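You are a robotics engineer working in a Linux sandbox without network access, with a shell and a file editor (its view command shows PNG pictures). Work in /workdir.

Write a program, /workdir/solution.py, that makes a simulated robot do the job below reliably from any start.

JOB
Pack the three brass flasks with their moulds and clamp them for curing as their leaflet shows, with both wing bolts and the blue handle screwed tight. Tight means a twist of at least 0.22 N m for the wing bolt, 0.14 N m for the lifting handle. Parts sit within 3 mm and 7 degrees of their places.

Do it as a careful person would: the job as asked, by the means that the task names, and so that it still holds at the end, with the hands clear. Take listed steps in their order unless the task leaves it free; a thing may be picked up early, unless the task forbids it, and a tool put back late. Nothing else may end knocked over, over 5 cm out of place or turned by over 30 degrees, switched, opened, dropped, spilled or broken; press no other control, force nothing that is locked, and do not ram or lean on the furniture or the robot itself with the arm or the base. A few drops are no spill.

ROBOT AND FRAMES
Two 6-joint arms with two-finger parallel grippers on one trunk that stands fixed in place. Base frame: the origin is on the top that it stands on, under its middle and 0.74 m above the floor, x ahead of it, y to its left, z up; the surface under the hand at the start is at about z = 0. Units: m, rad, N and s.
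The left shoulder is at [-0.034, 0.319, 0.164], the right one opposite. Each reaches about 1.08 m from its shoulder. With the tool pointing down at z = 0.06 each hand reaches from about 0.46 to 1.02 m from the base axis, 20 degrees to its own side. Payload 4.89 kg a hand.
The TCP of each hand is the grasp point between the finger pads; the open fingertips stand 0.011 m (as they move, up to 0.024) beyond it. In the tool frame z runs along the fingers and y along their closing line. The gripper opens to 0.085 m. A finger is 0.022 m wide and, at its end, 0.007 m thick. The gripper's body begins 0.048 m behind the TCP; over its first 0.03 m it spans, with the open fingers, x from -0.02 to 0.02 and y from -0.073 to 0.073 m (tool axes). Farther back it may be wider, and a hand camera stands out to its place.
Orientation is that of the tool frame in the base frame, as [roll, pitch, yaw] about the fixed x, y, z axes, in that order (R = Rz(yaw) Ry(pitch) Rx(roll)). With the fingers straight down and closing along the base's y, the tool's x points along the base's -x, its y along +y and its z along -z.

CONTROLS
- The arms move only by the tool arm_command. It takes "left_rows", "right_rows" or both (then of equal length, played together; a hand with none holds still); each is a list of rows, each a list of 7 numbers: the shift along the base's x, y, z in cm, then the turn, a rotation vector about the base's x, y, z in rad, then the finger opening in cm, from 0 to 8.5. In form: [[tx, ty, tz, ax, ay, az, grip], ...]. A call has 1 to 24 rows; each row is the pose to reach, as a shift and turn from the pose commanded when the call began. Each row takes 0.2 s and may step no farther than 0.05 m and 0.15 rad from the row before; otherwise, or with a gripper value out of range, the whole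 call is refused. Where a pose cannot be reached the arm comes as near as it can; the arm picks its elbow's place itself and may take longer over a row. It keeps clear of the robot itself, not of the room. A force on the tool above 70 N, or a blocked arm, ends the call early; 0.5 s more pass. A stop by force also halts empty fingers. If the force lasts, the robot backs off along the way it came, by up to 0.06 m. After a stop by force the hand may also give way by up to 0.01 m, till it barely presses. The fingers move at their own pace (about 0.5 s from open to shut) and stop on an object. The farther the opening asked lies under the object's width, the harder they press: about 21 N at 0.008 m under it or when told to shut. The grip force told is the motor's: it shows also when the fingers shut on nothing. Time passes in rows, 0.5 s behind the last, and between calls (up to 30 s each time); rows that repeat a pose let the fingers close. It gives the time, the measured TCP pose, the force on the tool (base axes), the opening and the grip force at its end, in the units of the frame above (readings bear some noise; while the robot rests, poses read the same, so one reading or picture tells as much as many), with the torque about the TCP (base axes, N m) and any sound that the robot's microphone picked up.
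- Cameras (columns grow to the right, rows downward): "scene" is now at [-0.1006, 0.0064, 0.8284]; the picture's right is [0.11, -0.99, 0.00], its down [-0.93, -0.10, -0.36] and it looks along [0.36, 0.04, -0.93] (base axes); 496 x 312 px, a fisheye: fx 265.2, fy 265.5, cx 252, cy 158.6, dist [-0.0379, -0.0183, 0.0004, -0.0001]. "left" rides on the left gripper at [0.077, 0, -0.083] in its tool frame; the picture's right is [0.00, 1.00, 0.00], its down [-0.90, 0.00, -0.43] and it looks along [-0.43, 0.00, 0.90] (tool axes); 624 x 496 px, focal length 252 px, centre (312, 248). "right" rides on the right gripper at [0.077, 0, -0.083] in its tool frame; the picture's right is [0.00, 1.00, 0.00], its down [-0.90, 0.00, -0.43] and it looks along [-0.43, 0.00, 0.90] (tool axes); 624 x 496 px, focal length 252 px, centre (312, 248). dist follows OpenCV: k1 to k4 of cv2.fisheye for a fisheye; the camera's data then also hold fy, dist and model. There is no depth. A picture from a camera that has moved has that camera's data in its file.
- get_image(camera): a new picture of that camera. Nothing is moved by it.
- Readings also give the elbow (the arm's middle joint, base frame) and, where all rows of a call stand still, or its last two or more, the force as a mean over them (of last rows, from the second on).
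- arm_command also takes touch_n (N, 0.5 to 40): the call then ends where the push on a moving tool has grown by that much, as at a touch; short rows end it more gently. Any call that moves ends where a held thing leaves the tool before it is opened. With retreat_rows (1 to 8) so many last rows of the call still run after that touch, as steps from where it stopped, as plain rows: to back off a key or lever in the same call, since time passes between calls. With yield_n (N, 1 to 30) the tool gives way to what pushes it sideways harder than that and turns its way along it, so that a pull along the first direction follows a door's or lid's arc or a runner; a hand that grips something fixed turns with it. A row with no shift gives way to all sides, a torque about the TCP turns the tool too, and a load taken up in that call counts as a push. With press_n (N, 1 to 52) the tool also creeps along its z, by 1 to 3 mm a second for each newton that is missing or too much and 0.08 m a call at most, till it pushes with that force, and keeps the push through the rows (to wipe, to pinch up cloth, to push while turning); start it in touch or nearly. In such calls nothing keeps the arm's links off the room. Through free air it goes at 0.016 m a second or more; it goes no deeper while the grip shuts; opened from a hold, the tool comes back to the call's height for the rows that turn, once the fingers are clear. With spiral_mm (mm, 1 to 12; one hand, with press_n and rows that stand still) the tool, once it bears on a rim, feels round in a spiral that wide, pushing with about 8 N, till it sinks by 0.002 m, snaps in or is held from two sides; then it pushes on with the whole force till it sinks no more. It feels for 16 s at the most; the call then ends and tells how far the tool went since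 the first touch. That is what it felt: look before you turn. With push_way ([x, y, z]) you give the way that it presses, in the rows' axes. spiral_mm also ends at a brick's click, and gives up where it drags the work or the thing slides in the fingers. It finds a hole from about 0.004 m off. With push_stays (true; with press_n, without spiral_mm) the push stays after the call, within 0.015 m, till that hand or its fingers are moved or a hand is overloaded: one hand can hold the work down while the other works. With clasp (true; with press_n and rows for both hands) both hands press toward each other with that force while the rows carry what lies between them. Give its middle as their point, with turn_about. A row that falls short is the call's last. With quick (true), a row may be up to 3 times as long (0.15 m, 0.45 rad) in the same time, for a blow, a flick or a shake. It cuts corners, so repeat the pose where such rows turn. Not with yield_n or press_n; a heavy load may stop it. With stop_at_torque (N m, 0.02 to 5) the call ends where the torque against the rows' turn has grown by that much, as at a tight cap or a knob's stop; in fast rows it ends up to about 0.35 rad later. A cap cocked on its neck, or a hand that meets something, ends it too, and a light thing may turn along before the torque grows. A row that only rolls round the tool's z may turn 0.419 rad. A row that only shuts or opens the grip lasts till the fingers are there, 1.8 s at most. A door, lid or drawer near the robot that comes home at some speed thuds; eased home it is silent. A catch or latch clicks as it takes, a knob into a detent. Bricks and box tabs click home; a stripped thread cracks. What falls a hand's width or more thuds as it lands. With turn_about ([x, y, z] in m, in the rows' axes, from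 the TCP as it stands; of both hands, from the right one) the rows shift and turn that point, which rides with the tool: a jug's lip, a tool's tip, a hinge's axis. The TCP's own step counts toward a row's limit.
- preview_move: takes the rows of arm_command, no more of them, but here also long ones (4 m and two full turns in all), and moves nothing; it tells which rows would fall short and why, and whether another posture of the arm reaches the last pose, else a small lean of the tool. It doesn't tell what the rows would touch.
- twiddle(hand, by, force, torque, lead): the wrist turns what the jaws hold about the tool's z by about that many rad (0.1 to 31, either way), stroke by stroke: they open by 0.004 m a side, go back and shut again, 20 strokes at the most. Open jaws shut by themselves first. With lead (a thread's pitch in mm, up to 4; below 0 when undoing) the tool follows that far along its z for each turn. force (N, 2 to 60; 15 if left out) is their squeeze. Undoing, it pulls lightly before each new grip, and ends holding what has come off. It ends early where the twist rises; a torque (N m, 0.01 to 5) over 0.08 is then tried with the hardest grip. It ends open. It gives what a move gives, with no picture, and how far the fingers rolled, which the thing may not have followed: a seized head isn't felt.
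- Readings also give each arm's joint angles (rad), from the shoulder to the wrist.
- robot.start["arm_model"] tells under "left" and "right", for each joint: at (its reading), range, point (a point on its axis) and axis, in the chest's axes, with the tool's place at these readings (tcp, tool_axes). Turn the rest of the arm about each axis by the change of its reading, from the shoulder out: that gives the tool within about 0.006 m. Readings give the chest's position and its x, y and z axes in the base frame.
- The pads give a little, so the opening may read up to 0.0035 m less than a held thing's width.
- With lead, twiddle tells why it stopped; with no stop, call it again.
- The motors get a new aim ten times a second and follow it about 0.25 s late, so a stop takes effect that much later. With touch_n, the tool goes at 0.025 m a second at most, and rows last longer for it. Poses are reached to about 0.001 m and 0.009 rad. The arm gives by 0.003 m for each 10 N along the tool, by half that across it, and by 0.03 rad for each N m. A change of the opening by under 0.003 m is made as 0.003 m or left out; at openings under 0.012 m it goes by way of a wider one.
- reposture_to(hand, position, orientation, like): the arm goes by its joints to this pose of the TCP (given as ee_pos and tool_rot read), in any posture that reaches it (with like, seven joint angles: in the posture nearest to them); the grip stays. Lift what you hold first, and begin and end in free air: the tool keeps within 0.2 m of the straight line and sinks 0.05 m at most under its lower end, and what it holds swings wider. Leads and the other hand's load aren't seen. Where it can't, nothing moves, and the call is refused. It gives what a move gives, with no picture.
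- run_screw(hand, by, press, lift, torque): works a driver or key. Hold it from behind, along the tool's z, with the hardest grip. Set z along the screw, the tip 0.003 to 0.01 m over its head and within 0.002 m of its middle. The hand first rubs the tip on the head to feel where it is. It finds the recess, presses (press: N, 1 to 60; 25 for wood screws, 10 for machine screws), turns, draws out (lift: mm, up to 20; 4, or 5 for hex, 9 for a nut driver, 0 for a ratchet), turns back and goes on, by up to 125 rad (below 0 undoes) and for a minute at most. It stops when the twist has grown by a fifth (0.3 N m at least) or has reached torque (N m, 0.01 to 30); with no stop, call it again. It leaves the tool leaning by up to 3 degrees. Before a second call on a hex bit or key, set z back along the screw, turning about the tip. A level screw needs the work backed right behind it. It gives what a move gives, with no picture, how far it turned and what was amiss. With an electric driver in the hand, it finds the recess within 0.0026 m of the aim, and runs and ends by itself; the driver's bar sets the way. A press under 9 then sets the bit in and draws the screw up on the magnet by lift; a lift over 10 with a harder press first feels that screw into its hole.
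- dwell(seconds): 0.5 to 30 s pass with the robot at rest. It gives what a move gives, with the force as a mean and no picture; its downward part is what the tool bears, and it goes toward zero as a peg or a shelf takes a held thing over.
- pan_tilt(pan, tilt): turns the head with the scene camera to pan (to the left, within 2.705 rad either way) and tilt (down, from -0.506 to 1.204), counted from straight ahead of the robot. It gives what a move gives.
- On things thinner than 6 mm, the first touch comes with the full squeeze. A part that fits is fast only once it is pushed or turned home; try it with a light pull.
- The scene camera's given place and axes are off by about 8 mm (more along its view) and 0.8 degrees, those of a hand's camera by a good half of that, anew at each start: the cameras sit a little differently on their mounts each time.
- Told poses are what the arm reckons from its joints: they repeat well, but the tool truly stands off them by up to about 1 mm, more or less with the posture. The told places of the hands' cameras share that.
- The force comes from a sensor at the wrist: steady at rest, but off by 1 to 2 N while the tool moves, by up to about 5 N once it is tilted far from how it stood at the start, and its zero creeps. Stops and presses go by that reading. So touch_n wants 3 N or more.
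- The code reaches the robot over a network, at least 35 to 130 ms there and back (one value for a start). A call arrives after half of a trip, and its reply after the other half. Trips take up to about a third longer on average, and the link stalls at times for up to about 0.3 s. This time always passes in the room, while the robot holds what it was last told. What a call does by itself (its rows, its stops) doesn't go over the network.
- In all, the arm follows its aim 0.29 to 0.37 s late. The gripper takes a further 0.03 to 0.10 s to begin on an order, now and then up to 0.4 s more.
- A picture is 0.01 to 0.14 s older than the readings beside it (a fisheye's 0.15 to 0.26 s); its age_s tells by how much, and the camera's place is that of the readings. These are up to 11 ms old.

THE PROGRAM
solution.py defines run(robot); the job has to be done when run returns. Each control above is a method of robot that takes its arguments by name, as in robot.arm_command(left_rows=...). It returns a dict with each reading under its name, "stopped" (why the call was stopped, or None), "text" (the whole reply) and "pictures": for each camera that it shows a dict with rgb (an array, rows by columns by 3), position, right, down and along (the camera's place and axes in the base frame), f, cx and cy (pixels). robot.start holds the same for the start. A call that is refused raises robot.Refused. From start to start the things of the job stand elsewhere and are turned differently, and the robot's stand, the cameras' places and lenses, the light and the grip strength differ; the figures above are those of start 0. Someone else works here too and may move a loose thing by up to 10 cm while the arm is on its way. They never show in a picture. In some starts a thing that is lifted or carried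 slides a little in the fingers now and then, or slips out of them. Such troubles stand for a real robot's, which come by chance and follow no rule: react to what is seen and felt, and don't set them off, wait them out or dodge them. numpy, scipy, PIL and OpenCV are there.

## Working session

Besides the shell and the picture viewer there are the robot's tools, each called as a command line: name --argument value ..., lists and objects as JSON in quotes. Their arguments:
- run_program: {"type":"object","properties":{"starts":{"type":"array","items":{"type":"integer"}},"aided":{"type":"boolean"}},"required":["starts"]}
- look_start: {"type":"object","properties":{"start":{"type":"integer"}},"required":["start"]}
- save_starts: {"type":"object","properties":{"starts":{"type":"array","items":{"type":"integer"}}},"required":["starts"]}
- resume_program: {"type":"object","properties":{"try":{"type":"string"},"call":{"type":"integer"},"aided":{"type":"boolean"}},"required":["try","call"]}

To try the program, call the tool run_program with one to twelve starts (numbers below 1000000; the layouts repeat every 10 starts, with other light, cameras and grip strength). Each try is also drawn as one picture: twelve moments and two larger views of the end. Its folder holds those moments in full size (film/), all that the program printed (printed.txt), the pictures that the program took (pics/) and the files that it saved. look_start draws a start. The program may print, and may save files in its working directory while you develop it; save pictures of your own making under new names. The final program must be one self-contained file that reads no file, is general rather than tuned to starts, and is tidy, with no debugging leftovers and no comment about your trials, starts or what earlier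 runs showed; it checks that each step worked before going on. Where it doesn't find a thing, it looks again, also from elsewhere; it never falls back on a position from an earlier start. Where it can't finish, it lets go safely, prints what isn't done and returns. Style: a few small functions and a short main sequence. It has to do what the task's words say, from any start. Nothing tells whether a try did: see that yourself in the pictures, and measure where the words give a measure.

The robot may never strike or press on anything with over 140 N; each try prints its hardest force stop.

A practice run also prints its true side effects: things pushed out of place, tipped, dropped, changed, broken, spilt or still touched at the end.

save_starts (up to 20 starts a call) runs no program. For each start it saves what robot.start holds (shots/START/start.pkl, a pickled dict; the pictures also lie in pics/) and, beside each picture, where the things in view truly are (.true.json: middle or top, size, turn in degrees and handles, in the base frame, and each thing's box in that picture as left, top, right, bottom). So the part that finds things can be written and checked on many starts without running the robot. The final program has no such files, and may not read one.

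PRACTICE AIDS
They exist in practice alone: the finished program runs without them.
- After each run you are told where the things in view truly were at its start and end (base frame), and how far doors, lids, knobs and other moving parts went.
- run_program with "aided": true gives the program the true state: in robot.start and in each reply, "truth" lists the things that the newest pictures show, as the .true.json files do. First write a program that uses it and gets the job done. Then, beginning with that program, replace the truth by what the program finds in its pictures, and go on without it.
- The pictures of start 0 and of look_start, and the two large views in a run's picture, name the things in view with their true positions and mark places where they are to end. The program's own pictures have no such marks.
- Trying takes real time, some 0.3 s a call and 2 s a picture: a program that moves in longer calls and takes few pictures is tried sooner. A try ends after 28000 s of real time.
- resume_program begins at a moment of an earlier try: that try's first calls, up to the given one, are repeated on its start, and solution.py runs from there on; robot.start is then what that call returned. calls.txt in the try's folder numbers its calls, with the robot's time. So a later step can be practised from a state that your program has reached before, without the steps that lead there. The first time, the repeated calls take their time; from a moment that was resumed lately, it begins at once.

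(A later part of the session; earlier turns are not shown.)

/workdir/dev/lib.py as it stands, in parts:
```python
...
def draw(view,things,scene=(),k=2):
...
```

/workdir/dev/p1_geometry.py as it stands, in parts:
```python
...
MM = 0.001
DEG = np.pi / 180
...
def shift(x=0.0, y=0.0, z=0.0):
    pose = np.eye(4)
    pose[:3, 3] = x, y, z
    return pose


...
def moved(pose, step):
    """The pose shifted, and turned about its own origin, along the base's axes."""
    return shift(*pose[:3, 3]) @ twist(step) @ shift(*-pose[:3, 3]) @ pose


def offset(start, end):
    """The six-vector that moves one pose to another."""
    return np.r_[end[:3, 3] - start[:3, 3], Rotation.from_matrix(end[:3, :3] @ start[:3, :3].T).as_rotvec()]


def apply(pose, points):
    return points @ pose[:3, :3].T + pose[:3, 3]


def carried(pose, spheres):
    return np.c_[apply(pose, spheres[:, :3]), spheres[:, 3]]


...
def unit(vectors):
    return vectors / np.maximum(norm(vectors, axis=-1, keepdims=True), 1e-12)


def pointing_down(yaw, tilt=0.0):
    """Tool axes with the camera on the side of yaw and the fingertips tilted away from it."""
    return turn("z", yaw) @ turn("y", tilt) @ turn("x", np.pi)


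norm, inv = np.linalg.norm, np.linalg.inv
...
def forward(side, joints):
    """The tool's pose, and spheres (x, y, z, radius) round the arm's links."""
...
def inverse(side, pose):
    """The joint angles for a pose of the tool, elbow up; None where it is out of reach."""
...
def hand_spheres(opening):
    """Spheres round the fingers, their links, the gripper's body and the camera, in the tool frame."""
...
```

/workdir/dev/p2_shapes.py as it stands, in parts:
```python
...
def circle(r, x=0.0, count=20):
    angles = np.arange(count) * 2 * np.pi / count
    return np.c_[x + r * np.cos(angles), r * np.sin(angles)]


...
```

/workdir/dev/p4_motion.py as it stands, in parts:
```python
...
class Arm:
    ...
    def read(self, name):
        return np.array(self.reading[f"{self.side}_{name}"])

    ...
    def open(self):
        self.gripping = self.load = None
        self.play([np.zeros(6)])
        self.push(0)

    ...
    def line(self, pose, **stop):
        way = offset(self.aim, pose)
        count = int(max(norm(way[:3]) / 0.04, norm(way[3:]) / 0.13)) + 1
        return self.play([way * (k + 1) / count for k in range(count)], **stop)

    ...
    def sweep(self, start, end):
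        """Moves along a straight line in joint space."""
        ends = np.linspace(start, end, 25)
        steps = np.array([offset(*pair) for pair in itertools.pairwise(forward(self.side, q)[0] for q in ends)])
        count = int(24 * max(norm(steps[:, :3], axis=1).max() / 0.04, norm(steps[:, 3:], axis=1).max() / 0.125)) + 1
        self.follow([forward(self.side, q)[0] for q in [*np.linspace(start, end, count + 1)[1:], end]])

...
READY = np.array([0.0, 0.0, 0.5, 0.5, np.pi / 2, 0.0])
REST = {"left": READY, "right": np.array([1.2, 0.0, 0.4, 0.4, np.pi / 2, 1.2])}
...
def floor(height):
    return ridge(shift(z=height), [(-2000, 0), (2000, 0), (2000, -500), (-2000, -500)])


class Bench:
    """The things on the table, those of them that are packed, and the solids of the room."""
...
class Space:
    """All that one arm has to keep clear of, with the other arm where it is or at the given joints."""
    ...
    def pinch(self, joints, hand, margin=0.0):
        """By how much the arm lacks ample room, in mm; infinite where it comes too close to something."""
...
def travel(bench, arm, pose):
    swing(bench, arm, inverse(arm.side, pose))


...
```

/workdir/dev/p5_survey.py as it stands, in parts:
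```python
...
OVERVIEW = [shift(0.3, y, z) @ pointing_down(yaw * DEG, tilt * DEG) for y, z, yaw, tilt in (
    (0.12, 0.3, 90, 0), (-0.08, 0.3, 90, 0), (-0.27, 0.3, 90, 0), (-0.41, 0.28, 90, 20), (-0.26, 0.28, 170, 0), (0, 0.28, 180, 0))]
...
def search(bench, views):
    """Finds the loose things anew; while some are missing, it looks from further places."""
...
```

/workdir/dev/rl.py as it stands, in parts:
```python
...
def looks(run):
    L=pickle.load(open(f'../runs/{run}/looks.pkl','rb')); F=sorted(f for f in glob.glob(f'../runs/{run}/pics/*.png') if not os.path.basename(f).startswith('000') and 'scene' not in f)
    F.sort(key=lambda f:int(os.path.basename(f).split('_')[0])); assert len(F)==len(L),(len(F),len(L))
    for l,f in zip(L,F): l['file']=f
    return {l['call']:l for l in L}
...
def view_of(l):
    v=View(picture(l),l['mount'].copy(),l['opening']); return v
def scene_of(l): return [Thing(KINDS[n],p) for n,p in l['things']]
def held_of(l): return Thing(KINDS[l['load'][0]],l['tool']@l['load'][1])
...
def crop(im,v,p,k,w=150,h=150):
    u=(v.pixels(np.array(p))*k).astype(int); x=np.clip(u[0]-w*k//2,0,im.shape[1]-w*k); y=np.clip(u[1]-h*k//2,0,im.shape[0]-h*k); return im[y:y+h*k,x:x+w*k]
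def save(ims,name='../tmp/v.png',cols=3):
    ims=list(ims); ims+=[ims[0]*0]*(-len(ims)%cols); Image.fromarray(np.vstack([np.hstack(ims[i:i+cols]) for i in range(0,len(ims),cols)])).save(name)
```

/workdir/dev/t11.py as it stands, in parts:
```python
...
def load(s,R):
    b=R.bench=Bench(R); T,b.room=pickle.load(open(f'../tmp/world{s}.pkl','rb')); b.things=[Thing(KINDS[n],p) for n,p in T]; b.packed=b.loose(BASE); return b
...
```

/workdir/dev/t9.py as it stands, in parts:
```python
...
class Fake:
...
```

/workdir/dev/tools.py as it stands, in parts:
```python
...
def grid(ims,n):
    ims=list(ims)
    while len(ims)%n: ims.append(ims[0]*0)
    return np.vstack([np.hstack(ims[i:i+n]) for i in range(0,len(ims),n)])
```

```bash
cd /workdir/dev; sed -n '1,3p' ../runs/022_start4/log.txt; sed -n '/== pink/,$p' ../runs/022_start4/log.txt | sed -n '9,45p' | cut -c1-150; cat > t34.py <<'E'
from rl import *
L=looks('022_start4'); ims=[]
for c in (209,219,224):
    l=L[c]; v=view_of(l); sc=scene_of(l); h=[held_of(l)] if l['load'] else []
    P=[sc[i] for i in l['packed']]
    print(c,[(t['name'],t['centre'],t['yaw']) for t in l['truth'] if t['centre'][2]>.13 or 'base' in t['name']], P[0].place, P[-1].place, [x.place for x in h])
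    ims.append(crop(draw(v,P+h,sc+h,k=3),v,P[-1].place,3,200,330))
save(ims,cols=3)
E
python3 t34.py
```

```text
  17   27.5 recognise 6 views, missing []
  28   59.2 calibrate left [ 2.8 -3.8 10.8 -1.4 -7.4  2.1  1.4]
  41   93.3 calibrate right [ 2.6  1.7  3.5  9.7  4.1 -1.9  0.1]
 181  319.8 install pink mould lower half 7 on carrier [ 0.4 -0.5 -0.3] on base [-0.2 -1.2  0.1]
 181  319.8 == upper half lower half 19
 183  322.5 refit upper half s 0.81 moved [-2.1  1.3 -0.3] err [-1.5 -0.1 -0. ] yaw -0.2 tilt 0
 187  329.3 take upper half left cost 0.0 tilt -0 aside 0 w 0.0480 g 32.9
 190  333.1 sight_load left s 0.64/0.73 slid [-0.5  0.1  0.  -0.1  0. ] (free [-0.9 -0.4  1.3]) miss [-0.3 -0.3 -0.3] err [-1.7  0.6 -0.3] yaw -0.3 ti
 190  333.1 refit base 0.3 s 0.58 moved [-0.4  0.   0.3] 
 192  338.0 set_down left True miss [ 0.3 -0.3 -0.5 -0.1 -0.   0.2] F [ 0.2  0.9 -2.1]
 195  340.7 refit base 0.3 s 0.51 moved [-0.   0.1 -0. ] 
 195  340.7 refit upper half 0.4 s 0.72 moved [ 0.1 -0.6  0.2] err [-1.7 -0.1  0.1] yaw 0.2 tilt 0
 195  340.7 install upper half lower half 19 on carrier [ 0.5 -0.3 -0.1] on base [-0.1 -1.   0.4]
 195  340.7 == lid upper half 15
 197  343.7 refit lid s 0.83 moved [-2.4  0.7  0. ] err [-0.9 -0.4  0. ] yaw -0.1 tilt 0
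 201  350.6 take lid left cost 0.0 tilt -0 aside 0 w 0.0480 g 33.1
 204  354.7 sight_load left s 0.71/0.71 slid [-0.3  0.  -0.  -0.  -0. ] (free [-0.4 -0.1 -0.3]) miss [ 0.4 -0.1 -0.2] err [-1.1 -0.3 -0.1] yaw -0.3 ti
 204  354.7 refit base 0.3 s 0.56 moved [ 0.4 -0.1 -0.1] 
 206  359.6 set_down left True miss [ 0.4  0.  -0.6  0.1  0.  -0.2] F [ 0.5  0.2 -2.1]
 209  362.3 refit base 0.3 s 0.52 moved [-0.   0.  -0.1] 
 209  362.3 refit lid 0.4 s 0.78 moved [ 0.1 -0.1 -0.1] err [-1.2  0.3  0.2] yaw -0.3 tilt 0
 209  362.3 install lid upper half 15 on carrier [ 0.2  0.5 -0.3] on base [ 0.1 -0.5  0.1]
 209  362.3 == pressure plate lid 9.05
 212  366.3 refit pressure plate s 0.66 moved [-2.1  0.8  0. ] err [-1.4  0.2 -0. ] yaw -0.2 tilt 0
 216  373.2 take pressure plate left cost 0.1 tilt -0 aside 0 w 0.0380 g 37.7
 219  377.0 sight_load left s 0.58/0.67 slid [-0.2  0.1  0.  -0.1  0. ] (free [-0.9 -0.3  0.3]) miss [ 0.1 -0.5 -0. ] err [-1.1  0.3  0.2] yaw -0.3 ti
 219  377.0 refit base 0.3 s 0.54 moved [ 6.8 -0.4 -2. ] 
 221  381.9 set_down left False miss [ 0.3 -0.7  2.7  0.1 -0.3 -0.2] F [-0.2  0.2 -2.1]
 224  384.6 sight_load left s 0.59/0.68 slid [-0.1 -0.   0.  -0.1  0. ] (free [-0.7 -0.4  0.2]) miss [-0.1 -0.   0. ] err [-0.6  1.2  0.2] yaw -0.4 ti
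 224  384.6 refit base 0.3 s 0.61 moved [ 5.8 -0.5 -1.2] 
 226  389.4 set_down left False miss [-0.   0.3  2.7  0.   0.2  0.1] F [-0.5  0.5 -2. ]
 229  392.2 sight_load left s 0.63/0.69 slid [-0.4 -0.  -0.  -0.   0. ] (free [-0.7 -0.3  0.2]) miss [-0.2  0.1  0.1] err [-0.9  1.1 -0.7] yaw -0.4 ti
 229  392.2 refit base 0.3 s 0.60 moved [ 5.3 -0.9 -1.8] 
 231  397.1 set_down left False miss [ 0.5  0.1  2.5 -0.  -0.1 -0.1] F [ 0.  -0.2 -1.5]
 234  399.8 sight_load left s 0.65/0.68 slid [-0.1 -0.  -0.  -0.   0. ] (free [-0.3 -0.3  0.3]) miss [-0.1 -0.1  0.5] err [-1.4  0.8 -0.3] yaw -0.5 ti
 234  399.8 refit base 0.3 s 0.57 moved [ 5.9 -1.5 -2.8] 
 236  404.6 set_down left False miss [ 0.  -0.6  2.8 -0.1 -0.1  0.1] F [ 0.4  0.2 -1.7]
 239  407.4 sight_load left s 0.66/0.69 slid [-0.1  0.  -0.  -0.   0. ] (free [-0.2 -0.3  0.4]) miss [ 0.2 -0.4  0.3] err [-1.1  0.9 -0.5] yaw -0.0 ti
 239  407.4 refit base 0.3 s 0.57 moved [ 6.8 -2.4 -2.3] 
 241  412.3 set_down left False miss [ 0.2 -0.5  2.8 -0.1 -0.1 -0.2] F [ 0.1  0.6 -2.4]
209 [('flask clamp base', [0.258, -0.157, 0.031], -91.0), ('flask lid', [0.258, -0.158, 0.137], -91.0)] [ 0.2567 -0.1573  0.    ] [ 0.2566 -0.1583  0.1161] []
219 [('flask clamp base', [0.258, -0.157, 0.031], -91.0), ('flask lid', [0.258, -0.158, 0.137], -91.0), ('pressure plate', [0.258, -0.158, 0.205], -91.0)] [ 0.2567 -0.1572  0.    ] [ 0.2568 -0.1577  0.1311] [array([ 0.2569, -0.1579,  0.1952])]
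224 [('flask clamp base', [0.258, -0.157, 0.031], -91.0), ('flask lid', [0.258, -0.158, 0.137], -91.0), ('pressure plate', [0.264, -0.159, 0.205], -93.0)] [ 0.2635 -0.1577  0.    ] [ 0.2636 -0.1581  0.1311] [array([ 0.2634, -0.1579,  0.1952])]
```

View /workdir/tmp/v.png

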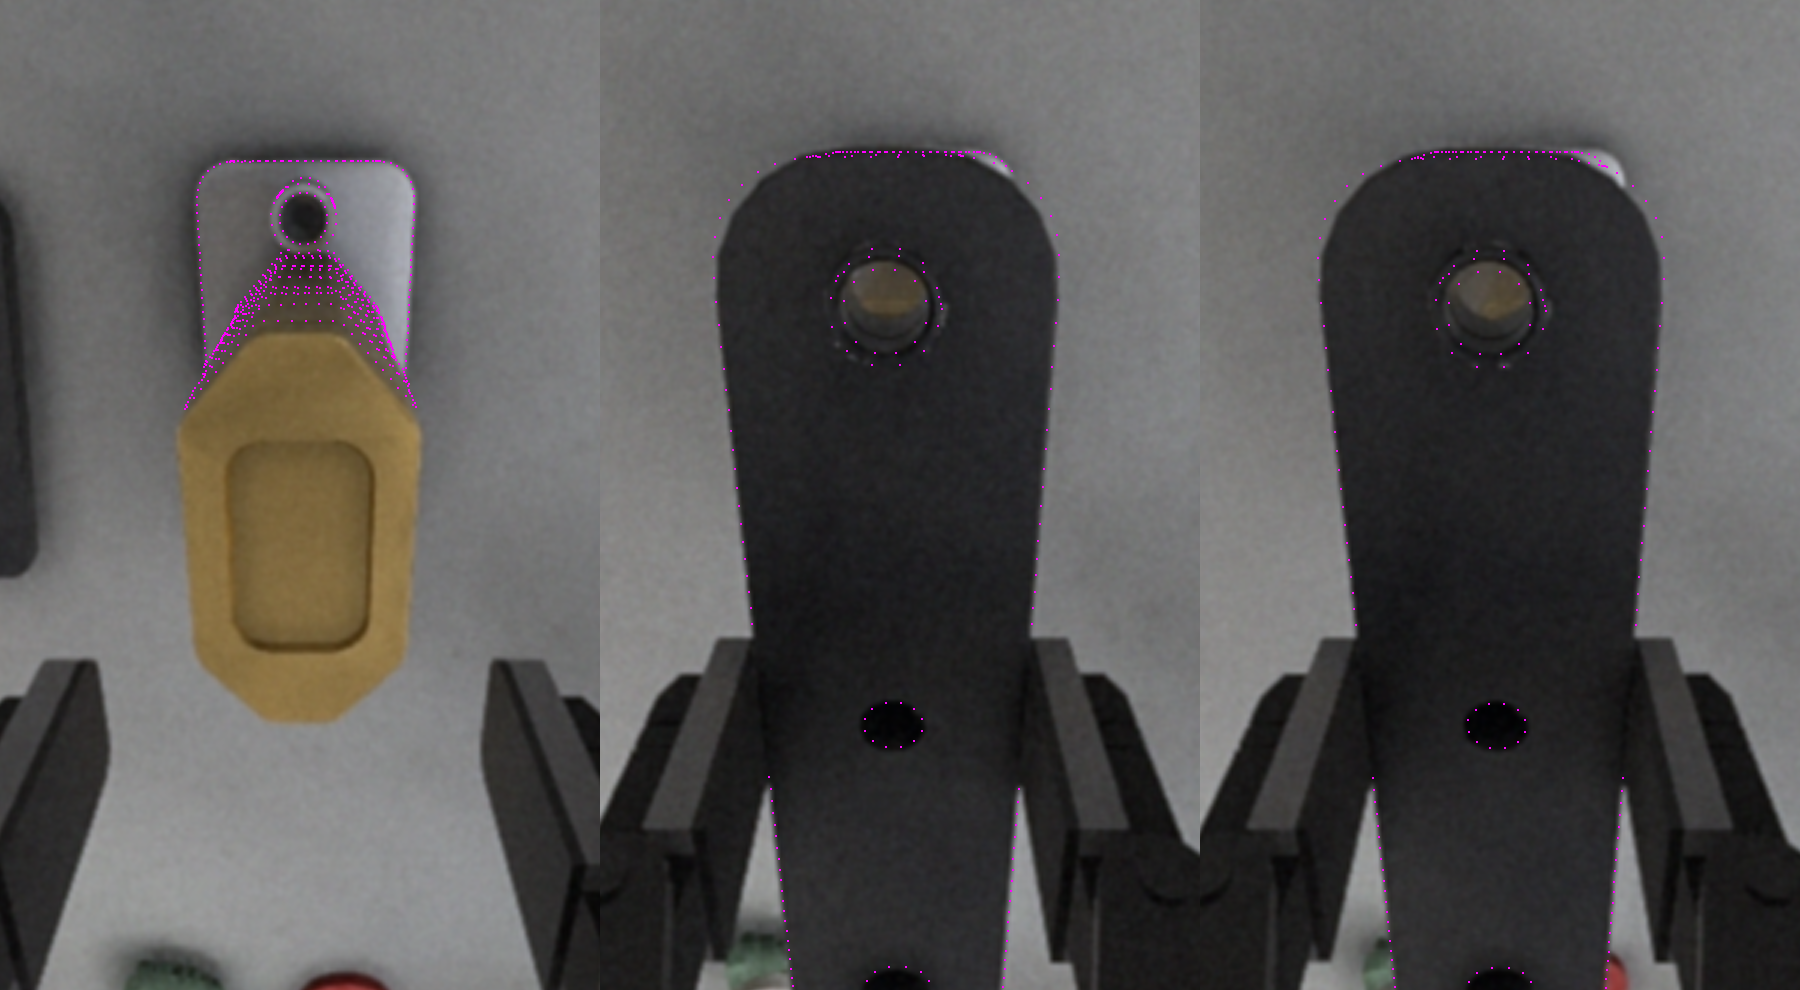

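```bash
cd /workdir/dev; cat > probe_body.py <<'E'

import pickle
def run(robot):
    bench = Bench(robot); arm = bench.left
    travel(bench, arm, OVERVIEW[0]); bench.right.sweep(bench.right.joints, READY); bench.right.sweep(READY, REST["right"])
    travel(bench, arm, shift(0.3, -0.36, 0.25) @ pointing_down(90 * DEG))
    rng, out = np.random.default_rng(int(robot.start["left_ee_pos"][0] * 1e4)), []
    while len(out) < 260:
        a, yaw, tilt, z = rng.uniform(-40, 110) * DEG, rng.uniform(0, 360) * DEG, rng.choice([0, 0, 0, 16, -16, 32, -32]) * DEG, rng.choice([0.027, 0.027, 0.06, 0.1])
        poses = [shift(0.06 + r * np.cos(a), -0.42 + r * np.sin(a), z) @ pointing_down(yaw, tilt) for r in np.arange(0.25, 0.05, -0.01)]
        if any(inverse("left", p) is None for p in poses[:14]): continue
        grip = rng.choice([5.7, 5.7, 3.0, 8.5])
        rows = [[*(offset(arm.aim, p) * [100, 100, 100, 1, 1, 1]).tolist(), float(grip)] for p in [shift(z=.15) @ poses[0], *poses]]
        try: text = robot.preview_move(left_rows=rows)["text"]
        except robot.Refused as e: text = "refused " + str(e)
        out.append((poses, grip, text))
        pickle.dump(out, open("probe.pkl", "wb"))
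    print(out[0][2][:600])
E
bash build.sh probe_body.py; cat build.sh
```

```text
1357 ../solution.py
cd /workdir/dev; cat p1_geometry.py p2_shapes.py p3_vision.py p4_motion.py p5_survey.py p6_job.py $* > ../solution.py; python3 -m py_compile ../solution.py && wc -l ../solution.py; rm -rf ../__pycache__
```

run_program --starts '[7,0]'

```text
start 7: the program ran to its end; ended at 42 s after 264 calls; force stops 0; side effects: none; picture: runs/023_start7/film.png
truly, at the start (base frame, m): flask clamp base middle [0.297, -0.155, 0.031], turned -77.0 degrees; lower flask half middle [0.118, -0.056, 0.015], turned -64.0 degrees; bridge mould middle [0.364, 0.131, 0.013], turned -87.0 degrees; upper flask half middle [0.175, -0.325, 0.009], turned -119.0 degrees; flask lid middle [0.209, -0.465, 0.006], turned -109.0 degrees; lower flask half middle [0.327, 0.001, 0.015], turned -113.0 degrees; bridge mould middle [0.433, 0.114, 0.013], turned -95.0 degrees; upper flask half middle [0.307, -0.313, 0.009], turned -84.0 degrees; flask lid middle [0.317, -0.428, 0.006], turned -108.0 degrees; lower flask half middle [0.415, -0.004, 0.015], turned -88.0 degrees; bridge mould middle [0.206, 0.126, 0.013], turned -73.0 degrees; upper flask half middle [0.475, -0.109, 0.009], turned -89.0 degrees; flask lid middle [0.465, -0.226, 0.006], turned -93.0 degrees; pressure plate middle [0.398, -0.194, 0.01], turned -95.0 degrees; clamp spring middle [0.48, -0.018, 0.013], turned -124.0 degrees; clamp spring middle [0.479, 0.035, 0.013], turned -86.0 degrees
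truly, at the end (base frame, m): flask clamp base middle [0.297, -0.155, 0.031], turned -77.0 degrees; lower flask half middle [0.118, -0.056, 0.015], turned -64.0 degrees; bridge mould middle [0.364, 0.131, 0.013], turned -87.0 degrees; upper flask half middle [0.175, -0.325, 0.009], turned -119.0 degrees; flask lid middle [0.209, -0.465, 0.006], turned -109.0 degrees; lower flask half middle [0.327, 0.001, 0.015], turned -113.0 degrees; bridge mould middle [0.433, 0.114, 0.013], turned -95.0 degrees; upper flask half middle [0.307, -0.313, 0.009], turned -84.0 degrees; flask lid middle [0.317, -0.428, 0.006], turned -108.0 degrees; lower flask half middle [0.415, -0.004, 0.015], turned -88.0 degrees; bridge mould middle [0.206, 0.126, 0.013], turned -73.0 degrees; upper flask half middle [0.475, -0.109, 0.009], turned -89.0 degrees; flask lid middle [0.465, -0.226, 0.006], turned -93.0 degrees; pressure plate middle [0.398, -0.194, 0.01], turned -95.0 degrees; clamp spring middle [0.48, -0.018, 0.013], turned -124.0 degrees; clamp spring middle [0.479, 0.035, 0.013], turned -86.0 degrees
left hand would fall short: row 10, 11, 12, 13, 14, 15, 16, 17, 18, 19, 20, 21 (row 10: the arm would meet the other arm; short by 0.009 m and 0.0 rad; no clear posture reaches the last pose from here)

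start 0: the program ran to its end; ended at 42 s after 265 calls; force stops 0; side effects: none; picture: runs/023_start0/film.png
truly, at the start (base frame, m): flask clamp base middle [0.289, -0.143, 0.031], turned -95.0 degrees; lower flask half middle [0.129, -0.122, 0.015], turned -56.0 degrees; bridge mould middle [0.326, 0.129, 0.013], turned -81.0 degrees; upper flask half middle [0.178, -0.299, 0.009], turned -56.0 degrees; flask lid middle [0.228, -0.459, 0.006], turned -81.0 degrees; lower flask half middle [0.349, 0.005, 0.015], turned -83.0 degrees; bridge mould middle [0.407, 0.123, 0.013], turned -104.0 degrees; upper flask half middle [0.281, -0.317, 0.009], turned -99.0 degrees; flask lid middle [0.355, -0.468, 0.006], turned -68.0 degrees; lower flask half middle [0.419, -0.003, 0.015], turned -90.0 degrees; bridge mould middle [0.163, 0.111, 0.013], turned -114.0 degrees; upper flask half middle [0.495, -0.095, 0.009], turned -83.0 degrees; flask lid middle [0.457, -0.214, 0.006], turned -79.0 degrees; pressure plate middle [0.376, -0.156, 0.01], turned -96.0 degrees; clamp spring middle [0.478, 0.027, 0.013], turned -68.0 degrees; clamp spring middle [0.479, 0.126, 0.013], turned -75.0 degrees
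truly, at the end (base frame, m): flask clamp base middle [0.289, -0.143, 0.031], turned -95.0 degrees; lower flask half middle [0.129, -0.122, 0.015], turned -56.0 degrees; bridge mould middle [0.326, 0.129, 0.013], turned -81.0 degrees; upper flask half middle [0.178, -0.299, 0.009], turned -56.0 degrees; flask lid middle [0.228, -0.459, 0.006], turned -81.0 degrees; lower flask half middle [0.349, 0.005, 0.015], turned -83.0 degrees; bridge mould middle [0.407, 0.123, 0.013], turned -104.0 degrees; upper flask half middle [0.281, -0.317, 0.009], turned -99.0 degrees; flask lid middle [0.355, -0.468, 0.006], turned -68.0 degrees; lower flask half middle [0.419, -0.003, 0.015], turned -90.0 degrees; bridge mould middle [0.163, 0.111, 0.013], turned -114.0 degrees; upper flask half middle [0.495, -0.095, 0.009], turned -83.0 degrees; flask lid middle [0.457, -0.214, 0.006], turned -79.0 degrees; pressure plate middle [0.376, -0.156, 0.01], turned -96.0 degrees; clamp spring middle [0.478, 0.027, 0.013], turned -68.0 degrees; clamp spring middle [0.479, 0.126, 0.013], turned -75.0 degrees
left hand would fall short: row 14, 15, 16, 17, 18, 19, 20, 21 (row 14: the arm would meet the other arm; short by 0.011 m and 0.0 rad; no clear posture reaches the last pose from here)
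```

```bash
cd /workdir/dev; cat > t35.py <<'E'
from rl import *
import re
R=[]
for s in (7,0):
    for poses,grip,text in pickle.load(open(f'../runs/023_start{s}/probe.pkl','rb')):
        m=re.search(r'\(row (\d+): (.*?); short by ([\d.]+) m',text)
        if not m: R.append((s,None,grip,text[:60],poses[-1])); continue
        k=int(m[1])-2
        if k<1: R.append((s,None,grip,'first '+m[2],poses[0])); continue
        p=moved(poses[k],np.r_[unit(poses[k-1][:3,3]-poses[k][:3,3])*float(m[3]),0,0,0]); R.append((s,k,grip,m[2],p))
print(collections.Counter((r[0],r[3]) for r in R))
pickle.dump(R,open('../tmp/probe.pkl','wb'))
import matplotlib; matplotlib.use('Agg'); import matplotlib.pyplot as plt
f,ax=plt.subplots(2,3,figsize=(16,10))
for j,z in enumerate((.027,.06,.1)):
  for s,k,g,why,p in R:
    if k and abs(p[2,3]-z)<.005:
        c='r' if 'body' in why else 'b' if 'other' in why else 'g'; a=ax[int(s==0),j]
        a.plot(-p[1,3],p[0,3],c+('o' if p[2,2]<-.99 else '.')); a.plot([-p[1,3]-p[1,1]*.005,-p[1,3]+p[1,1]*.005],[p[0,3]+p[0,1]*.005,p[0,3]-p[0,1]*.005],c,lw=.5); a.set_aspect(1); a.grid(True)
plt.savefig('../tmp/v.png',dpi=80)
E
python3 t35.py 2>&1 | tail -3
```

```text
    import matplotlib; matplotlib.use('Agg'); import matplotlib.pyplot as plt
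    ^^^^^^^^^^^^^^^^^
ModuleNotFoundError: No module named 'matplotlib'
```

```bash
cd /workdir/dev; python3 - <<'E'
s=open('t35.py').read()
s=s[:s.index('import matplotlib')]+'''
ims=[]
for s0 in (7,0):
  for z in (.027,.06,.1):
    im=np.full((520,520,3),255,'u1'); P=lambda x,y:(int(260-(y+.42)*1300+60),int(400-(x-.06)*1300))
    for r in (.05,.1,.15,.2): cv2.circle(im,P(.06,-.42),int(r*1300),(200,200,200))
    for s,k,g,why,p in R:
        if k and s==s0 and abs(p[2,3]-z)<.005:
            c=(255,0,0) if 'body' in why else (0,0,255) if 'other' in why else (0,160,0)
            cv2.circle(im,P(*p[:2,3]),4 if p[2,2]<-.99 else 2,c,-1); cv2.line(im,P(*p[:2,3]),P(*(p[:2,3]+p[:2,0]*.012)),c)
    ims.append(im)
save(ims)
'''
open('t35.py','w').write(s)
E
python3 t35.py
```

```text
Counter({(7, 'the arm would meet the other arm'): 138, (0, 'the arm would meet the other arm'): 120, (0, "the arm would meet the robot's body"): 104, (7, "the arm would meet the robot's body"): 89, (0, "first the arm would meet the robot's body"): 16, (7, "first the arm would meet the robot's body"): 14, (7, 'first joint 3 at its end (1 is at the shoulder)'): 13, (0, 'first joint 3 at its end (1 is at the shoulder)'): 11, (0, 'first joint 6 at its end (1 is at the shoulder)'): 5, (7, 'first the arm would meet the other arm'): 4, (0, 'first the arm would meet the other arm'): 4, (7, 'first joint 6 at its end (1 is at the shoulder)'): 2})
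```

View /workdir/tmp/v.png

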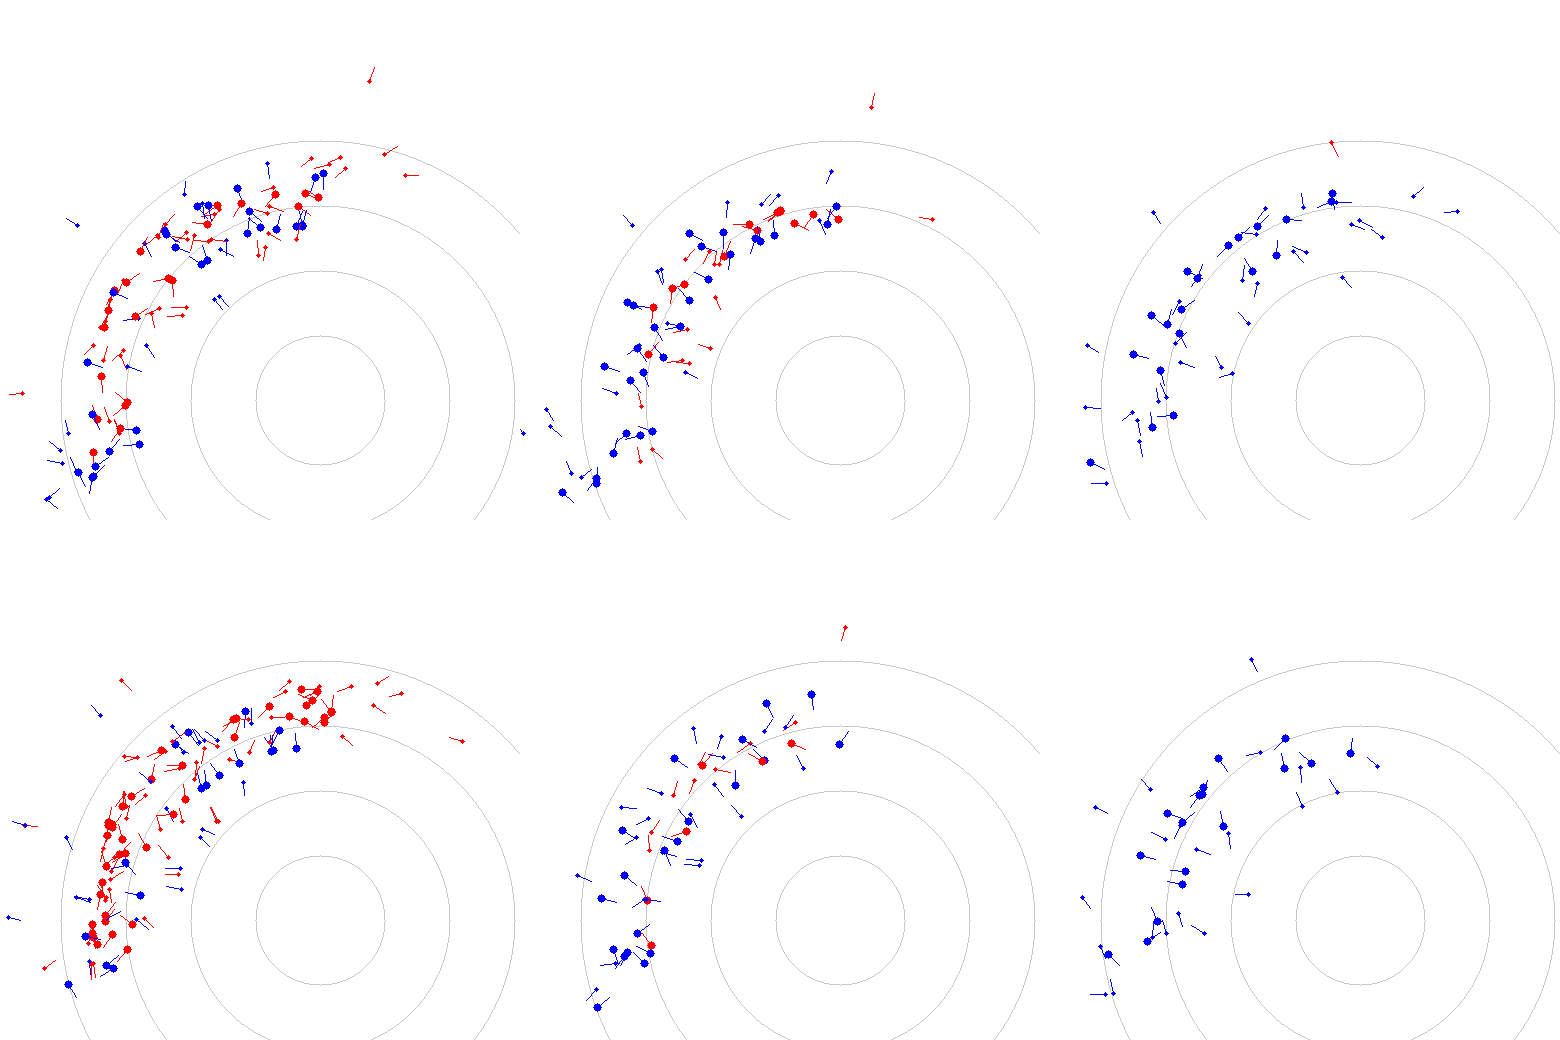

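```bash
cd /workdir/dev; cat > t36.py <<'E'
from rl import *
from scipy.optimize import least_squares
R=[r for r in pickle.load(open('../tmp/probe.pkl','rb')) if r[1]]
B=[r for r in R if 'body' in r[3] and norm(r[4][:2,3]-[.06,-.42])<.195]; O=[r for r in R if 'other' in r[3]]
print(len(B),len(O))
def gap(H,zc,kind):
    rho=norm(H[:,:2]-[.06,-.42],axis=1)
    return (np.hypot(rho,np.maximum(H[:,2]-zc,0))-H[:,3]).min() if kind=='cap' else None
for op in ('own',.085,.057):
    for zc in (-.04,-.02,0,.02,.04,.06,.1):
        g=np.array([gap(carried(r[4],hand_spheres(r[2]/100 if op=='own' else op)),zc,'cap') for r in B])*1000
        print(op,zc,g.mean().round(1),g.std().round(1),[g[[r[2]==w for r in B]].mean().round(1) for w in (3,5.7,8.5)])
# hand as two spheres at (0,±a,b), radius folded in
def res(p):
    a,b,zc,Rr,cx,cy=p; out=[]
    for r in B:
        H=apply(r[4],np.array([[0,a,b],[0,-a,b]])); rho=norm(H[:,:2]-[cx,cy],axis=1); out.append(np.hypot(rho,np.maximum(H[:,2]-zc,0)).min()-Rr)
    return np.array(out)*1000
for b in (0,-.03):
    f=least_squares(res,[.05,b,.02,.12,.06,-.42],loss='soft_l1',x_scale=.01); print(f.x,np.percentile(np.abs(f.fun),[50,80,95,100]))
E
python3 t36.py
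```

```text
184 258
own -0.04 137.2 11.6 [np.float64(143.9), np.float64(137.4), np.float64(130.8)]
own -0.02 127.8 11.2 [np.float64(134.6), np.float64(128.2), np.float64(121.3)]
own 0 119.4 10.3 [np.float64(126.0), np.float64(119.8), np.float64(112.9)]
own 0.02 112.1 9.2 [np.float64(118.5), np.float64(112.6), np.float64(105.3)]
own 0.04 106.1 8.4 [np.float64(111.7), np.float64(106.9), np.float64(99.7)]
own 0.06 101.9 8.2 [np.float64(106.3), np.float64(102.8), np.float64(96.1)]
own 0.1 97.7 8.8 [np.float64(100.4), np.float64(98.3), np.float64(94.0)]
0.085 -0.04 132.5 9.0 [np.float64(132.8), np.float64(133.2), np.float64(130.8)]
0.085 -0.02 122.6 8.6 [np.float64(122.6), np.float64(123.2), np.float64(121.3)]
0.085 0 113.9 7.6 [np.float64(113.9), np.float64(114.4), np.float64(112.9)]
0.085 0.02 106.3 6.3 [np.float64(106.2), np.float64(106.7), np.float64(105.3)]
0.085 0.04 100.4 5.7 [np.float64(100.3), np.float64(100.7), np.float64(99.7)]
0.085 0.06 96.5 6.3 [np.float64(96.6), np.float64(96.6), np.float64(96.1)]
0.085 0.1 94.0 8.2 [np.float64(94.1), np.float64(94.0), np.float64(94.0)]
0.057 -0.04 136.8 11.0 [np.float64(136.8), np.float64(137.4), np.float64(135.4)]
0.057 -0.02 127.6 10.5 [np.float64(127.5), np.float64(128.2), np.float64(126.5)]
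0.057 0 119.2 9.4 [np.float64(119.0), np.float64(119.8), np.float64(118.2)]
0.057 0.02 112.2 8.0 [np.float64(112.0), np.float64(112.6), np.float64(111.4)]
0.057 0.04 106.7 7.4 [np.float64(106.5), np.float64(106.9), np.float64(106.3)]
0.057 0.06 102.8 7.4 [np.float64(102.6), np.float64(102.8), np.float64(102.9)]
0.057 0.1 98.3 8.3 [np.float64(97.9), np.float64(98.3), np.float64(98.4)]
[ 0.053  -0.0408  0.0195  0.1354  0.0585 -0.4231] [ 2.9462  7.4273 11.1215 39.6419]
[ 0.053  -0.0408  0.0195  0.1354  0.0585 -0.4231] [ 2.9462  7.4273 11.1215 39.6419]
```

```bash
cd /workdir/dev; cat >> t36.py <<'E'
print('---')
real=[('left',[1.21,0.95,1.12,2.48,1.48,2.95],[227.4,-455.2,43.3]),('left',[1.14,0.92,1.21,2.56,1.2,-0.68],[215.3,-449.3,48]),('left',[1.15,0.93,1.16,2.52,1.2,2.47],[211.9,-459.8,55.7]),('left',[1.19,0.98,0.96,2.15,1.39,2.45],[214.3,-451.2,51.4]),('right',[0.04,-0.18,2.78,2.21,2.33,-1.04],[214,-445.9,47]),('right',[0.04,-0.17,2.78,2.22,2.33,2.1],[215.4,-445.9,46.1])]
RP=[]
for sd,q,p in real: T=forward(sd,np.array(q))[0]; T[:3,3]=np.array(p)/1000; RP.append(T)
def dist(p,T):
    a,b,a2,b2,dr,zc,Rr=p
    H=apply(T,np.array([[0,a,b],[0,-a,b],[0,a2,b2],[0,-a2,b2]])); rho=norm(H[:,:2]-[.06,-.42],axis=1); return (np.hypot(rho,np.maximum(H[:,2]-zc,0))+[0,0,dr,dr]).min()-Rr
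for p0 in ([.053,-.04,.045,0,.015,.02,.135],[.053,-.05,0,-.07,-.015,.02,.135],[.05,-.06,.05,-.02,.01,.04,.13]):
    f=least_squares(lambda p:np.array([dist(p,r[4]) for r in B])*1000,p0,loss='soft_l1',x_scale=.01); print(f.x,np.percentile(f.fun,[0,5,20,50,80,95,100]).round(1),[round(dist(f.x,T)*1000,1) for T in RP])
print('mine',[[round(gap(carried(T,hand_spheres(o)),.04,'cap')*1000) for T in RP] for o in (.057,.085)])
# how my planner's boundary lies to the 'other arm' stalls
b=Bench(Fake(7)); b.room=[floor(-.1)]; sp=Space(b,b.left,REST['right'])
for nm,S in (('other',O),('body',B)):
  for op in (.057,.085):
    m=[]
    for r in S:
        q=inverse('left',r[4])
        if q is not None: m.append(next((k for k in range(0,30,2) if sp.pinch(q,hand_spheres(op),k*MM)==np.inf),30))
    print(nm,op,np.percentile(m,[50,80,90,95,100]))
E
python3 t36.py | sed -n '/---/,$p'
```

```text
---
[ 0.0542 -0.0483  0.0455  0.0168  0.0275  0.0275  0.1316] [-12.3  -9.2  -5.4   0.    3.1   5.9  43.4] [np.float64(-2.9), np.float64(-3.3), np.float64(-2.5), np.float64(-3.0), np.float64(-2.8), np.float64(-1.9)]
[ 0.0539 -0.0421  0.     -0.0561 -0.0213  0.0222  0.1315] [-15.9  -9.7  -5.2   0.    3.6   8.8  28.2] [np.float64(-2.1), np.float64(-4.2), np.float64(-3.2), np.float64(-3.6), np.float64(-4.3), np.float64(-3.4)]
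[ 0.0542 -0.0491  0.0481  0.0139  0.0267  0.0283  0.1315] [-12.4  -9.1  -5.3   0.    3.2   5.6  43.5] [np.float64(-3.0), np.float64(-3.1), np.float64(-2.4), np.float64(-2.9), np.float64(-2.6), np.float64(-1.7)]
mine [[108, 106, 107, 105, 107, 108], [97, 98, 99, 97, 100, 101]]
other 0.057 [ 0.  0.  2.  4. 14.]
other 0.085 [ 0.  0.  0.  2. 10.]
body 0.057 [ 8.  14.8 18.  19.7 24. ]
body 0.085 [ 4. 10. 12. 12. 20.]
```

```bash
cd /workdir/dev; cat t15.py; python3 - <<'E'
from rl import *
for run in ('022_start2','022_start0','022_start4','022_start5','022_start6','022_start9'):
  L=looks(run); print(run); last=None
  for c,l in L.items():
    T=l['truth']; B=[t for t in T if 'base' in t['name']]
    if not B: continue
    b=np.array(B[0]['centre']); 
    S=sorted([t for t in T if norm(np.array(t['centre'])[:2]-b[:2])<.01 and t['centre'][2]<.16 and 'base' not in t['name'] and 'mould' not in t['name']],key=lambda t:t['centre'][2])
    s='base %d,%d '%tuple(b[:2]*1000)+' '.join('%d:%d,%d'%(round(t['centre'][2]*1000),*((np.array(t['centre'])-b)[:2]*1000).round()) for t in S)
    if run.endswith('2') and c>200 and s!=last and len(S)>6: print(c,s)
    if len(S)>6: last=s
  print('end',last)
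E
```

```text
from t11 import *
def stack(run):
    L=pickle.load(open(f'../runs/{run}/looks.pkl','rb')); 
    for l in L[::-1]:
        T=l['truth']; B=[t for t in T if 'base' in t['name']]
        if not B: continue
        B=B[0]; S=[t for t in T if norm(np.array(t['centre'][:2])-B['centre'][:2])<.07]
        if len(S)<12: continue
        R=turn('z',-B['yaw']*DEG)[:3,:3]
        for t in sorted(S,key=lambda t:t['centre'][2]): print('  %-18s'%t['name'],((R@(np.array(t['centre'])-[*B['centre'][:2],0]))*1000).round(1),'%.1f'%((t['yaw']-B['yaw']+90)%180-90),t.get('tilt'))
        print(len(T),l['call']); return
if __name__=='__main__':
  for r in sys.argv[1:]: stack(r)
022_start2
210 base 254,-151 26:1,0 39:1,-1 51:1,-1 69:1,-1 82:1,-1 94:0,-1 112:1,-1 125:1,-1 137:0,-1
225 base 254,-151 26:1,0 39:1,-1 51:1,-1 69:1,-1 82:1,-1 94:0,-1 112:1,-1 125:1,-1 137:0,-1 151:-1,-1
244 base 254,-151 26:1,0 39:1,-1 51:1,-1 69:1,-1 82:1,-1 94:1,-1 112:1,-1 125:1,-1 137:0,-1 151:-1,-1
257 base 254,-151 26:1,0 39:1,-1 51:1,-1 69:1,-1 82:1,-1 94:0,-1 112:1,-1 125:1,-1 137:0,-1 151:-1,-1
273 base 254,-151 26:1,0 39:1,-1 51:1,-1 69:1,-1 82:1,-1 94:1,-1 112:1,-1 125:1,-1 137:0,-1 151:-1,0
403 base 254,-151 26:1,-1 39:1,-1 51:1,-1 69:1,-2 82:1,-3 94:1,-2 112:1,-3 125:1,-3 137:0,-3 151:0,-1
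426 base 255,-151 26:1,-1 39:1,-1 51:2,-2 69:1,-3 82:1,-3 94:1,-3 112:1,-4 125:1,-3 137:1,-2 151:1,-1
451 base 255,-151 26:1,-1 39:1,-1 51:2,-2 69:1,-3 82:1,-3 94:1,-3 112:1,-4 125:1,-3 137:1,-2 151:2,-1
466 base 255,-151 26:1,-1 39:1,-1 51:2,-2 69:1,-3 82:1,-3 94:1,-3 112:1,-3 125:1,-3 137:1,-2 151:2,-1
495 base 255,-151 26:1,-1 39:1,-1 51:2,-2 69:1,-3 82:1,-3 94:1,-3 112:1,-3 125:1,-3 137:1,-2 151:1,-1
506 base 255,-151 26:1,-1 39:1,-1 51:2,-2 69:1,-3 82:1,-3 94:1,-3 112:1,-3 125:1,-3 137:1,-2 151:0,-1
653 base 256,-151 26:0,-1 39:0,-1 51:1,-1 69:1,-2 82:1,-2 94:0,-2 112:1,-3 125:1,-2 137:0,-1 152:0,0
764 base 255,-151 26:1,-1 39:1,-1 51:2,-1 69:2,-2 82:2,-3 94:1,-2 112:2,-3 125:2,-2 137:1,-2 151:1,0
end base 255,-151 26:1,-1 39:1,-1 51:2,-1 69:2,-2 82:2,-3 94:1,-2 112:2,-3 125:2,-2 137:1,-2 151:1,0
022_start0
end base 289,-143 26:0,-1 39:0,-1 51:0,0 69:1,-1 82:1,0 94:0,0 112:0,0 125:0,0 137:0,1
022_start4
end base 258,-157 26:0,0 39:-1,0 51:0,0 69:0,0 82:0,-1 94:0,-1 112:0,-1 125:0,-1 137:0,-1
022_start5
end base 265,-161 26:0,-1 39:0,0 51:0,0 69:0,0 82:0,0 94:0,0 112:0,-1 125:0,0 137:0,0
022_start6
end base 286,-361 26:1,-1 39:1,-1 51:0,0 69:0,0 82:-1,0 94:-1,-1 112:-1,0
022_start9
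end base 263,-154 26:0,-1 39:0,-1 51:1,-1 69:1,-1 82:0,-1 94:0,-1 112:-1,-2
```

```bash
cd /workdir/runs; grep " stroke " 022_start2/log.txt | cut -c1-170 | sed 's/stroke left//' | sed -n '1,14p;22,24p;30,40p'; grep " stroke " 020_start8/log.txt | cut -c1-200| sed 's/stroke left//' | sed -n '1,10p'; cd ../dev; python3 t15.py 021_start8
```

```text
 293  468.1  handle 3.14 0.22 idle 0/1 4 4 3 4 4 5 3 5 6 5 at [ 253.6 -151.6  217. ] F [-2.7  5.4 21.7] w 33.6 g 40
 309  485.2  handle 3.14 0.22 idle 0/0 5 4 4 3 5 3 3 4 4 3 at [ 255.  -152.1  216.1] F [ 1.2  0.2 19.3] w 33.6 g 40
 324  501.8  handle 3.14 0.22 idle 1/-1 4 4 3 3 2 5 3 2 3 at [ 254.9 -152.4  215.5] F [ 1.  -1.2 21.6] w 33.6 g 40
 339  519.0  handle 3.14 0.22 idle 2/0 3 4 2 3 5 4 3 5 4 at [ 254.7 -152.1  214.4] F [ 2.3 -0.8 19.2] w 33.6 g 40
 354  536.3  handle 3.14 0.22 idle 2/1 4 4 3 2 3 4 4 5 3 at [ 254.8 -152.4  214. ] F [-0.7 -0.5 22.1] w 33.6 g 40
 369  553.0  handle 3.14 0.22 idle 1/1 4 2 5 3 4 3 3 4 4 at [ 254.9 -152.1  213.6] F [ 1.  -0.4 21.4] w 33.6 g 40
 384  569.7  handle 3.14 0.22 idle 1/0 3 4 1 4 4 2 3 2 3 at [ 255.1 -152.6  212.1] F [ 2.  -1.6 18.8] w 33.6 g 40
 400  586.7  handle 3.14 0.22 idle -2/1 4 3 4 4 4 3 4 3 13 22 at [ 255.  -152.4  211.7] F [-0.1 -0.6 21.4] w 33.6 g 40
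 519  825.3  wing bolt 1.77 0.14 idle 2/1 6 5 6 8 5 at [275.5 -94.2 222.2] F [  4. -10.   0.] w 44.0 g 40
 530  838.7  wing bolt 3.14 0.14 idle 1/2 5 5 5 5 5 4 5 at [273.5 -92.5 221.3] F [-6.  -1.6  0.6] w 44.0 g 40
 541  851.4  wing bolt 3.14 0.14 idle 1/1 4 4 4 6 4 5 3 at [273.6 -92.6 220.7] F [-0.1 -0.1  0.1] w 44.0 g 40
 552  864.3  wing bolt 3.14 0.14 idle 2/2 5 3 4 6 5 6 4 at [273.7 -92.7 220.2] F [0.2 0.5 0. ] w 44.0 g 41
 563  877.0  wing bolt 3.14 0.14 idle 1/-1 5 2 4 3 2 4 3 at [273.9 -92.9 219.5] F [-0.5 -3.6  0.1] w 44.0 g 40
 574  889.8  wing bolt 3.14 0.14 idle 0/0 4 3 4 2 1 3 3 at [273.7 -92.8 219.4] F [-0.5  0.   0.2] w 44.0 g 40
 665  999.5  wing bolt 1.88 0.32 idle 1/1 5 6 4 at [ 237.9 -207.5  222.5] F [-3.3  5.8  3.3] w 44.0 g 40
 673 1010.1  wing bolt 3.14 0.32 idle 1/1 4 4 5 7 at [ 239.3 -208.   221.6] F [ 3.1 -0.8  0.2] w 44.0 g 40
 681 1020.8  wing bolt 3.14 0.32 idle 2/0 5 5 3 0 at [ 238.8 -207.8  221.1] F [-0.2  0.9 -0.1] w 44.0 g 40
 729 1083.5  wing bolt 3.14 0.32 idle 1/0 4 5 5 4 at [ 238.5 -207.7  218. ] F [-0.5  0.6  3. ] w 44.0 g 40
 737 1094.2  wing bolt 3.14 0.32 idle 0/1 3 3 0 2 at [ 238.6 -207.7  216.9] F [-0.9  0.7 -0.8] w 44.0 g 40
 745 1104.8  wing bolt 3.14 0.32 idle 1/0 5 4 4 5 at [ 238.4 -207.7  216.4] F [-0.1  1.5 -0.1] w 44.0 g 40
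 753 1115.0  wing bolt 3.14 0.32 idle -2/0 4 6 4 6 at [ 238.7 -207.9  215.6] F [-0.3  1.   0.2] w 44.0 g 40
 761 1125.3  wing bolt 3.14 0.32 idle 0/-1 8 20 24 77 at [ 239.4 -207.4  215.1] F [-0.1 -0.9 -0.4] w 44.4 g 40
 773 1143.1  wing bolt 0.196 0.32 idle 0/1 40 at [273.8 -93.3 214.8] F [-0.2  5.9 -0.5] w 44.0 g 40
 322  531.9  handle 3.14 0.22 idle 2/2 0.05:4/20 0.42:6/20 0.38:4/20 0.42:3/22 0.44:4/22 0.42:6/22 0.38:5/22 0.40:2/22 0.23:3/22 at [ 312.  -159.2  217.5] F [-0.4  2.4 21.9] w 34.0 g 23
 336  549.4  handle 3.14 0.22 idle 2/3 0.05:4/23 0.42:4/22 0.42:5/22 0.40:8/22 0.35:2/21 0.45:3/22 0.44:6/22 0.38:2/22 0.23:5/22 at [ 311.9 -159.8  216.8] F [ 0.   1.7 21.8] w 34.0 g 23
 351  567.3  handle 3.14 0.22 idle 0/0 0.05:4/23 0.38:3/23 0.40:4/22 0.38:4/22 0.38:5/23 0.36:8/22 0.31:3/22 0.40:5/22 0.36:4/22 0.11:3/22 at [ 312.7 -159.9  216.2] F [ 2.5  0.5 21.8] w 34.
 366  585.3  handle 3.14 0.22 idle 0/0 0.05:6/20 0.35:4/22 0.38:6/20 0.35:5/22 0.36:2/22 0.42:4/22 0.38:4/21 0.38:4/21 0.38:7/21 0.09:3/21 at [ 312.9 -160.2  215.3] F [ 1.2 -1.8 21. ] w 34.
 381  603.0  handle 3.14 0.22 idle 0/1 0.05:4/23 0.38:4/22 0.38:5/23 0.36:5/23 0.36:4/22 0.38:5/22 0.36:4/22 0.38:3/22 0.40:2/22 0.07:5/22 at [ 312.9 -160.   214.5] F [ 1.4 -1.4 21.7] w 34.
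 395  619.6  handle 3.14 0.22 idle 1/2 0.05:2/20 0.44:6/21 0.36:5/20 0.38:4/20 0.40:4/20 0.40:6/20 0.36:5/19 0.38:4/21 0.36:2/21 at [ 313.1 -160.2  213.5] F [ 2.2  0.1 21.4] w 34.0 g 23
 409  637.0  handle 3.14 0.22 idle 2/1 0.05:6/23 0.38:5/23 0.40:6/22 0.38:2/23 0.45:4/23 0.42:4/22 0.42:4/22 0.42:6/22 0.21:6/22 at [ 313.  -160.3  213. ] F [ 1.4  0.7 21.9] w 34.0 g 24
 424  654.9  handle 3.14 0.22 idle 2/2 0.05:4/23 0.42:5/22 0.40:5/23 0.40:5/22 0.40:4/22 0.42:4/22 0.42:5/22 0.40:17/22 0.18:20/19 0.05:26/20 at [ 312.5 -159.8  211. ] F [ 0.5 -2.3 19.7] w 
 485  871.1  wing bolt 1.59 0.14 idle 5/2 0.12:2/3 0.80:2/4 0.67:3/3 at [311.3 -98.5 222.7] F [-0.3 -2.8  3.3] w 44.1 g 26
 494  882.3  wing bolt 3.14 0.14 idle 2/2 0.12:2/1 0.68:3/1 0.64:0/1 0.76:4/1 0.60:0/1 0.34:3/1 at [310.9 -97.8 220.8] F [-0.6  0.5  1. ] w 43.5 g 26
  lower flask half   [ 0.  0. 26.] 0.0 0
  flask clamp base   [ 0.  0. 31.] 0.0 0
  upper flask half   [ 0.  0. 39.] 0.0 0
  flask lid          [-0. -1. 51.] 0.0 0
  lower flask half   [-0. -1. 69.] -1.0 0
  upper flask half   [-0. -1. 82.] -1.0 0
  flask lid          [ 1. -1. 94.] -1.0 0
  lower flask half   [  2.  -1. 112.] -2.0 0
  upper flask half   [  2.  -2. 125.] -2.0 0
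  wing bolt          [-60.  -1. 128.] 16.0 0
  wing bolt          [ 60.  -0. 128.] 38.0 0
  flask lid          [  1.  -2. 137.] -1.0 0
  pressure plate     [ -0.  -1. 151.] 0.0 0
  clamp spring       [-60.  -1. 168.] 11.0 0
  clamp spring       [ 61.  -0. 168.] -15.0 0
  lifting handle     [ -0.  -1. 177.] -7.0 0
16 775
```

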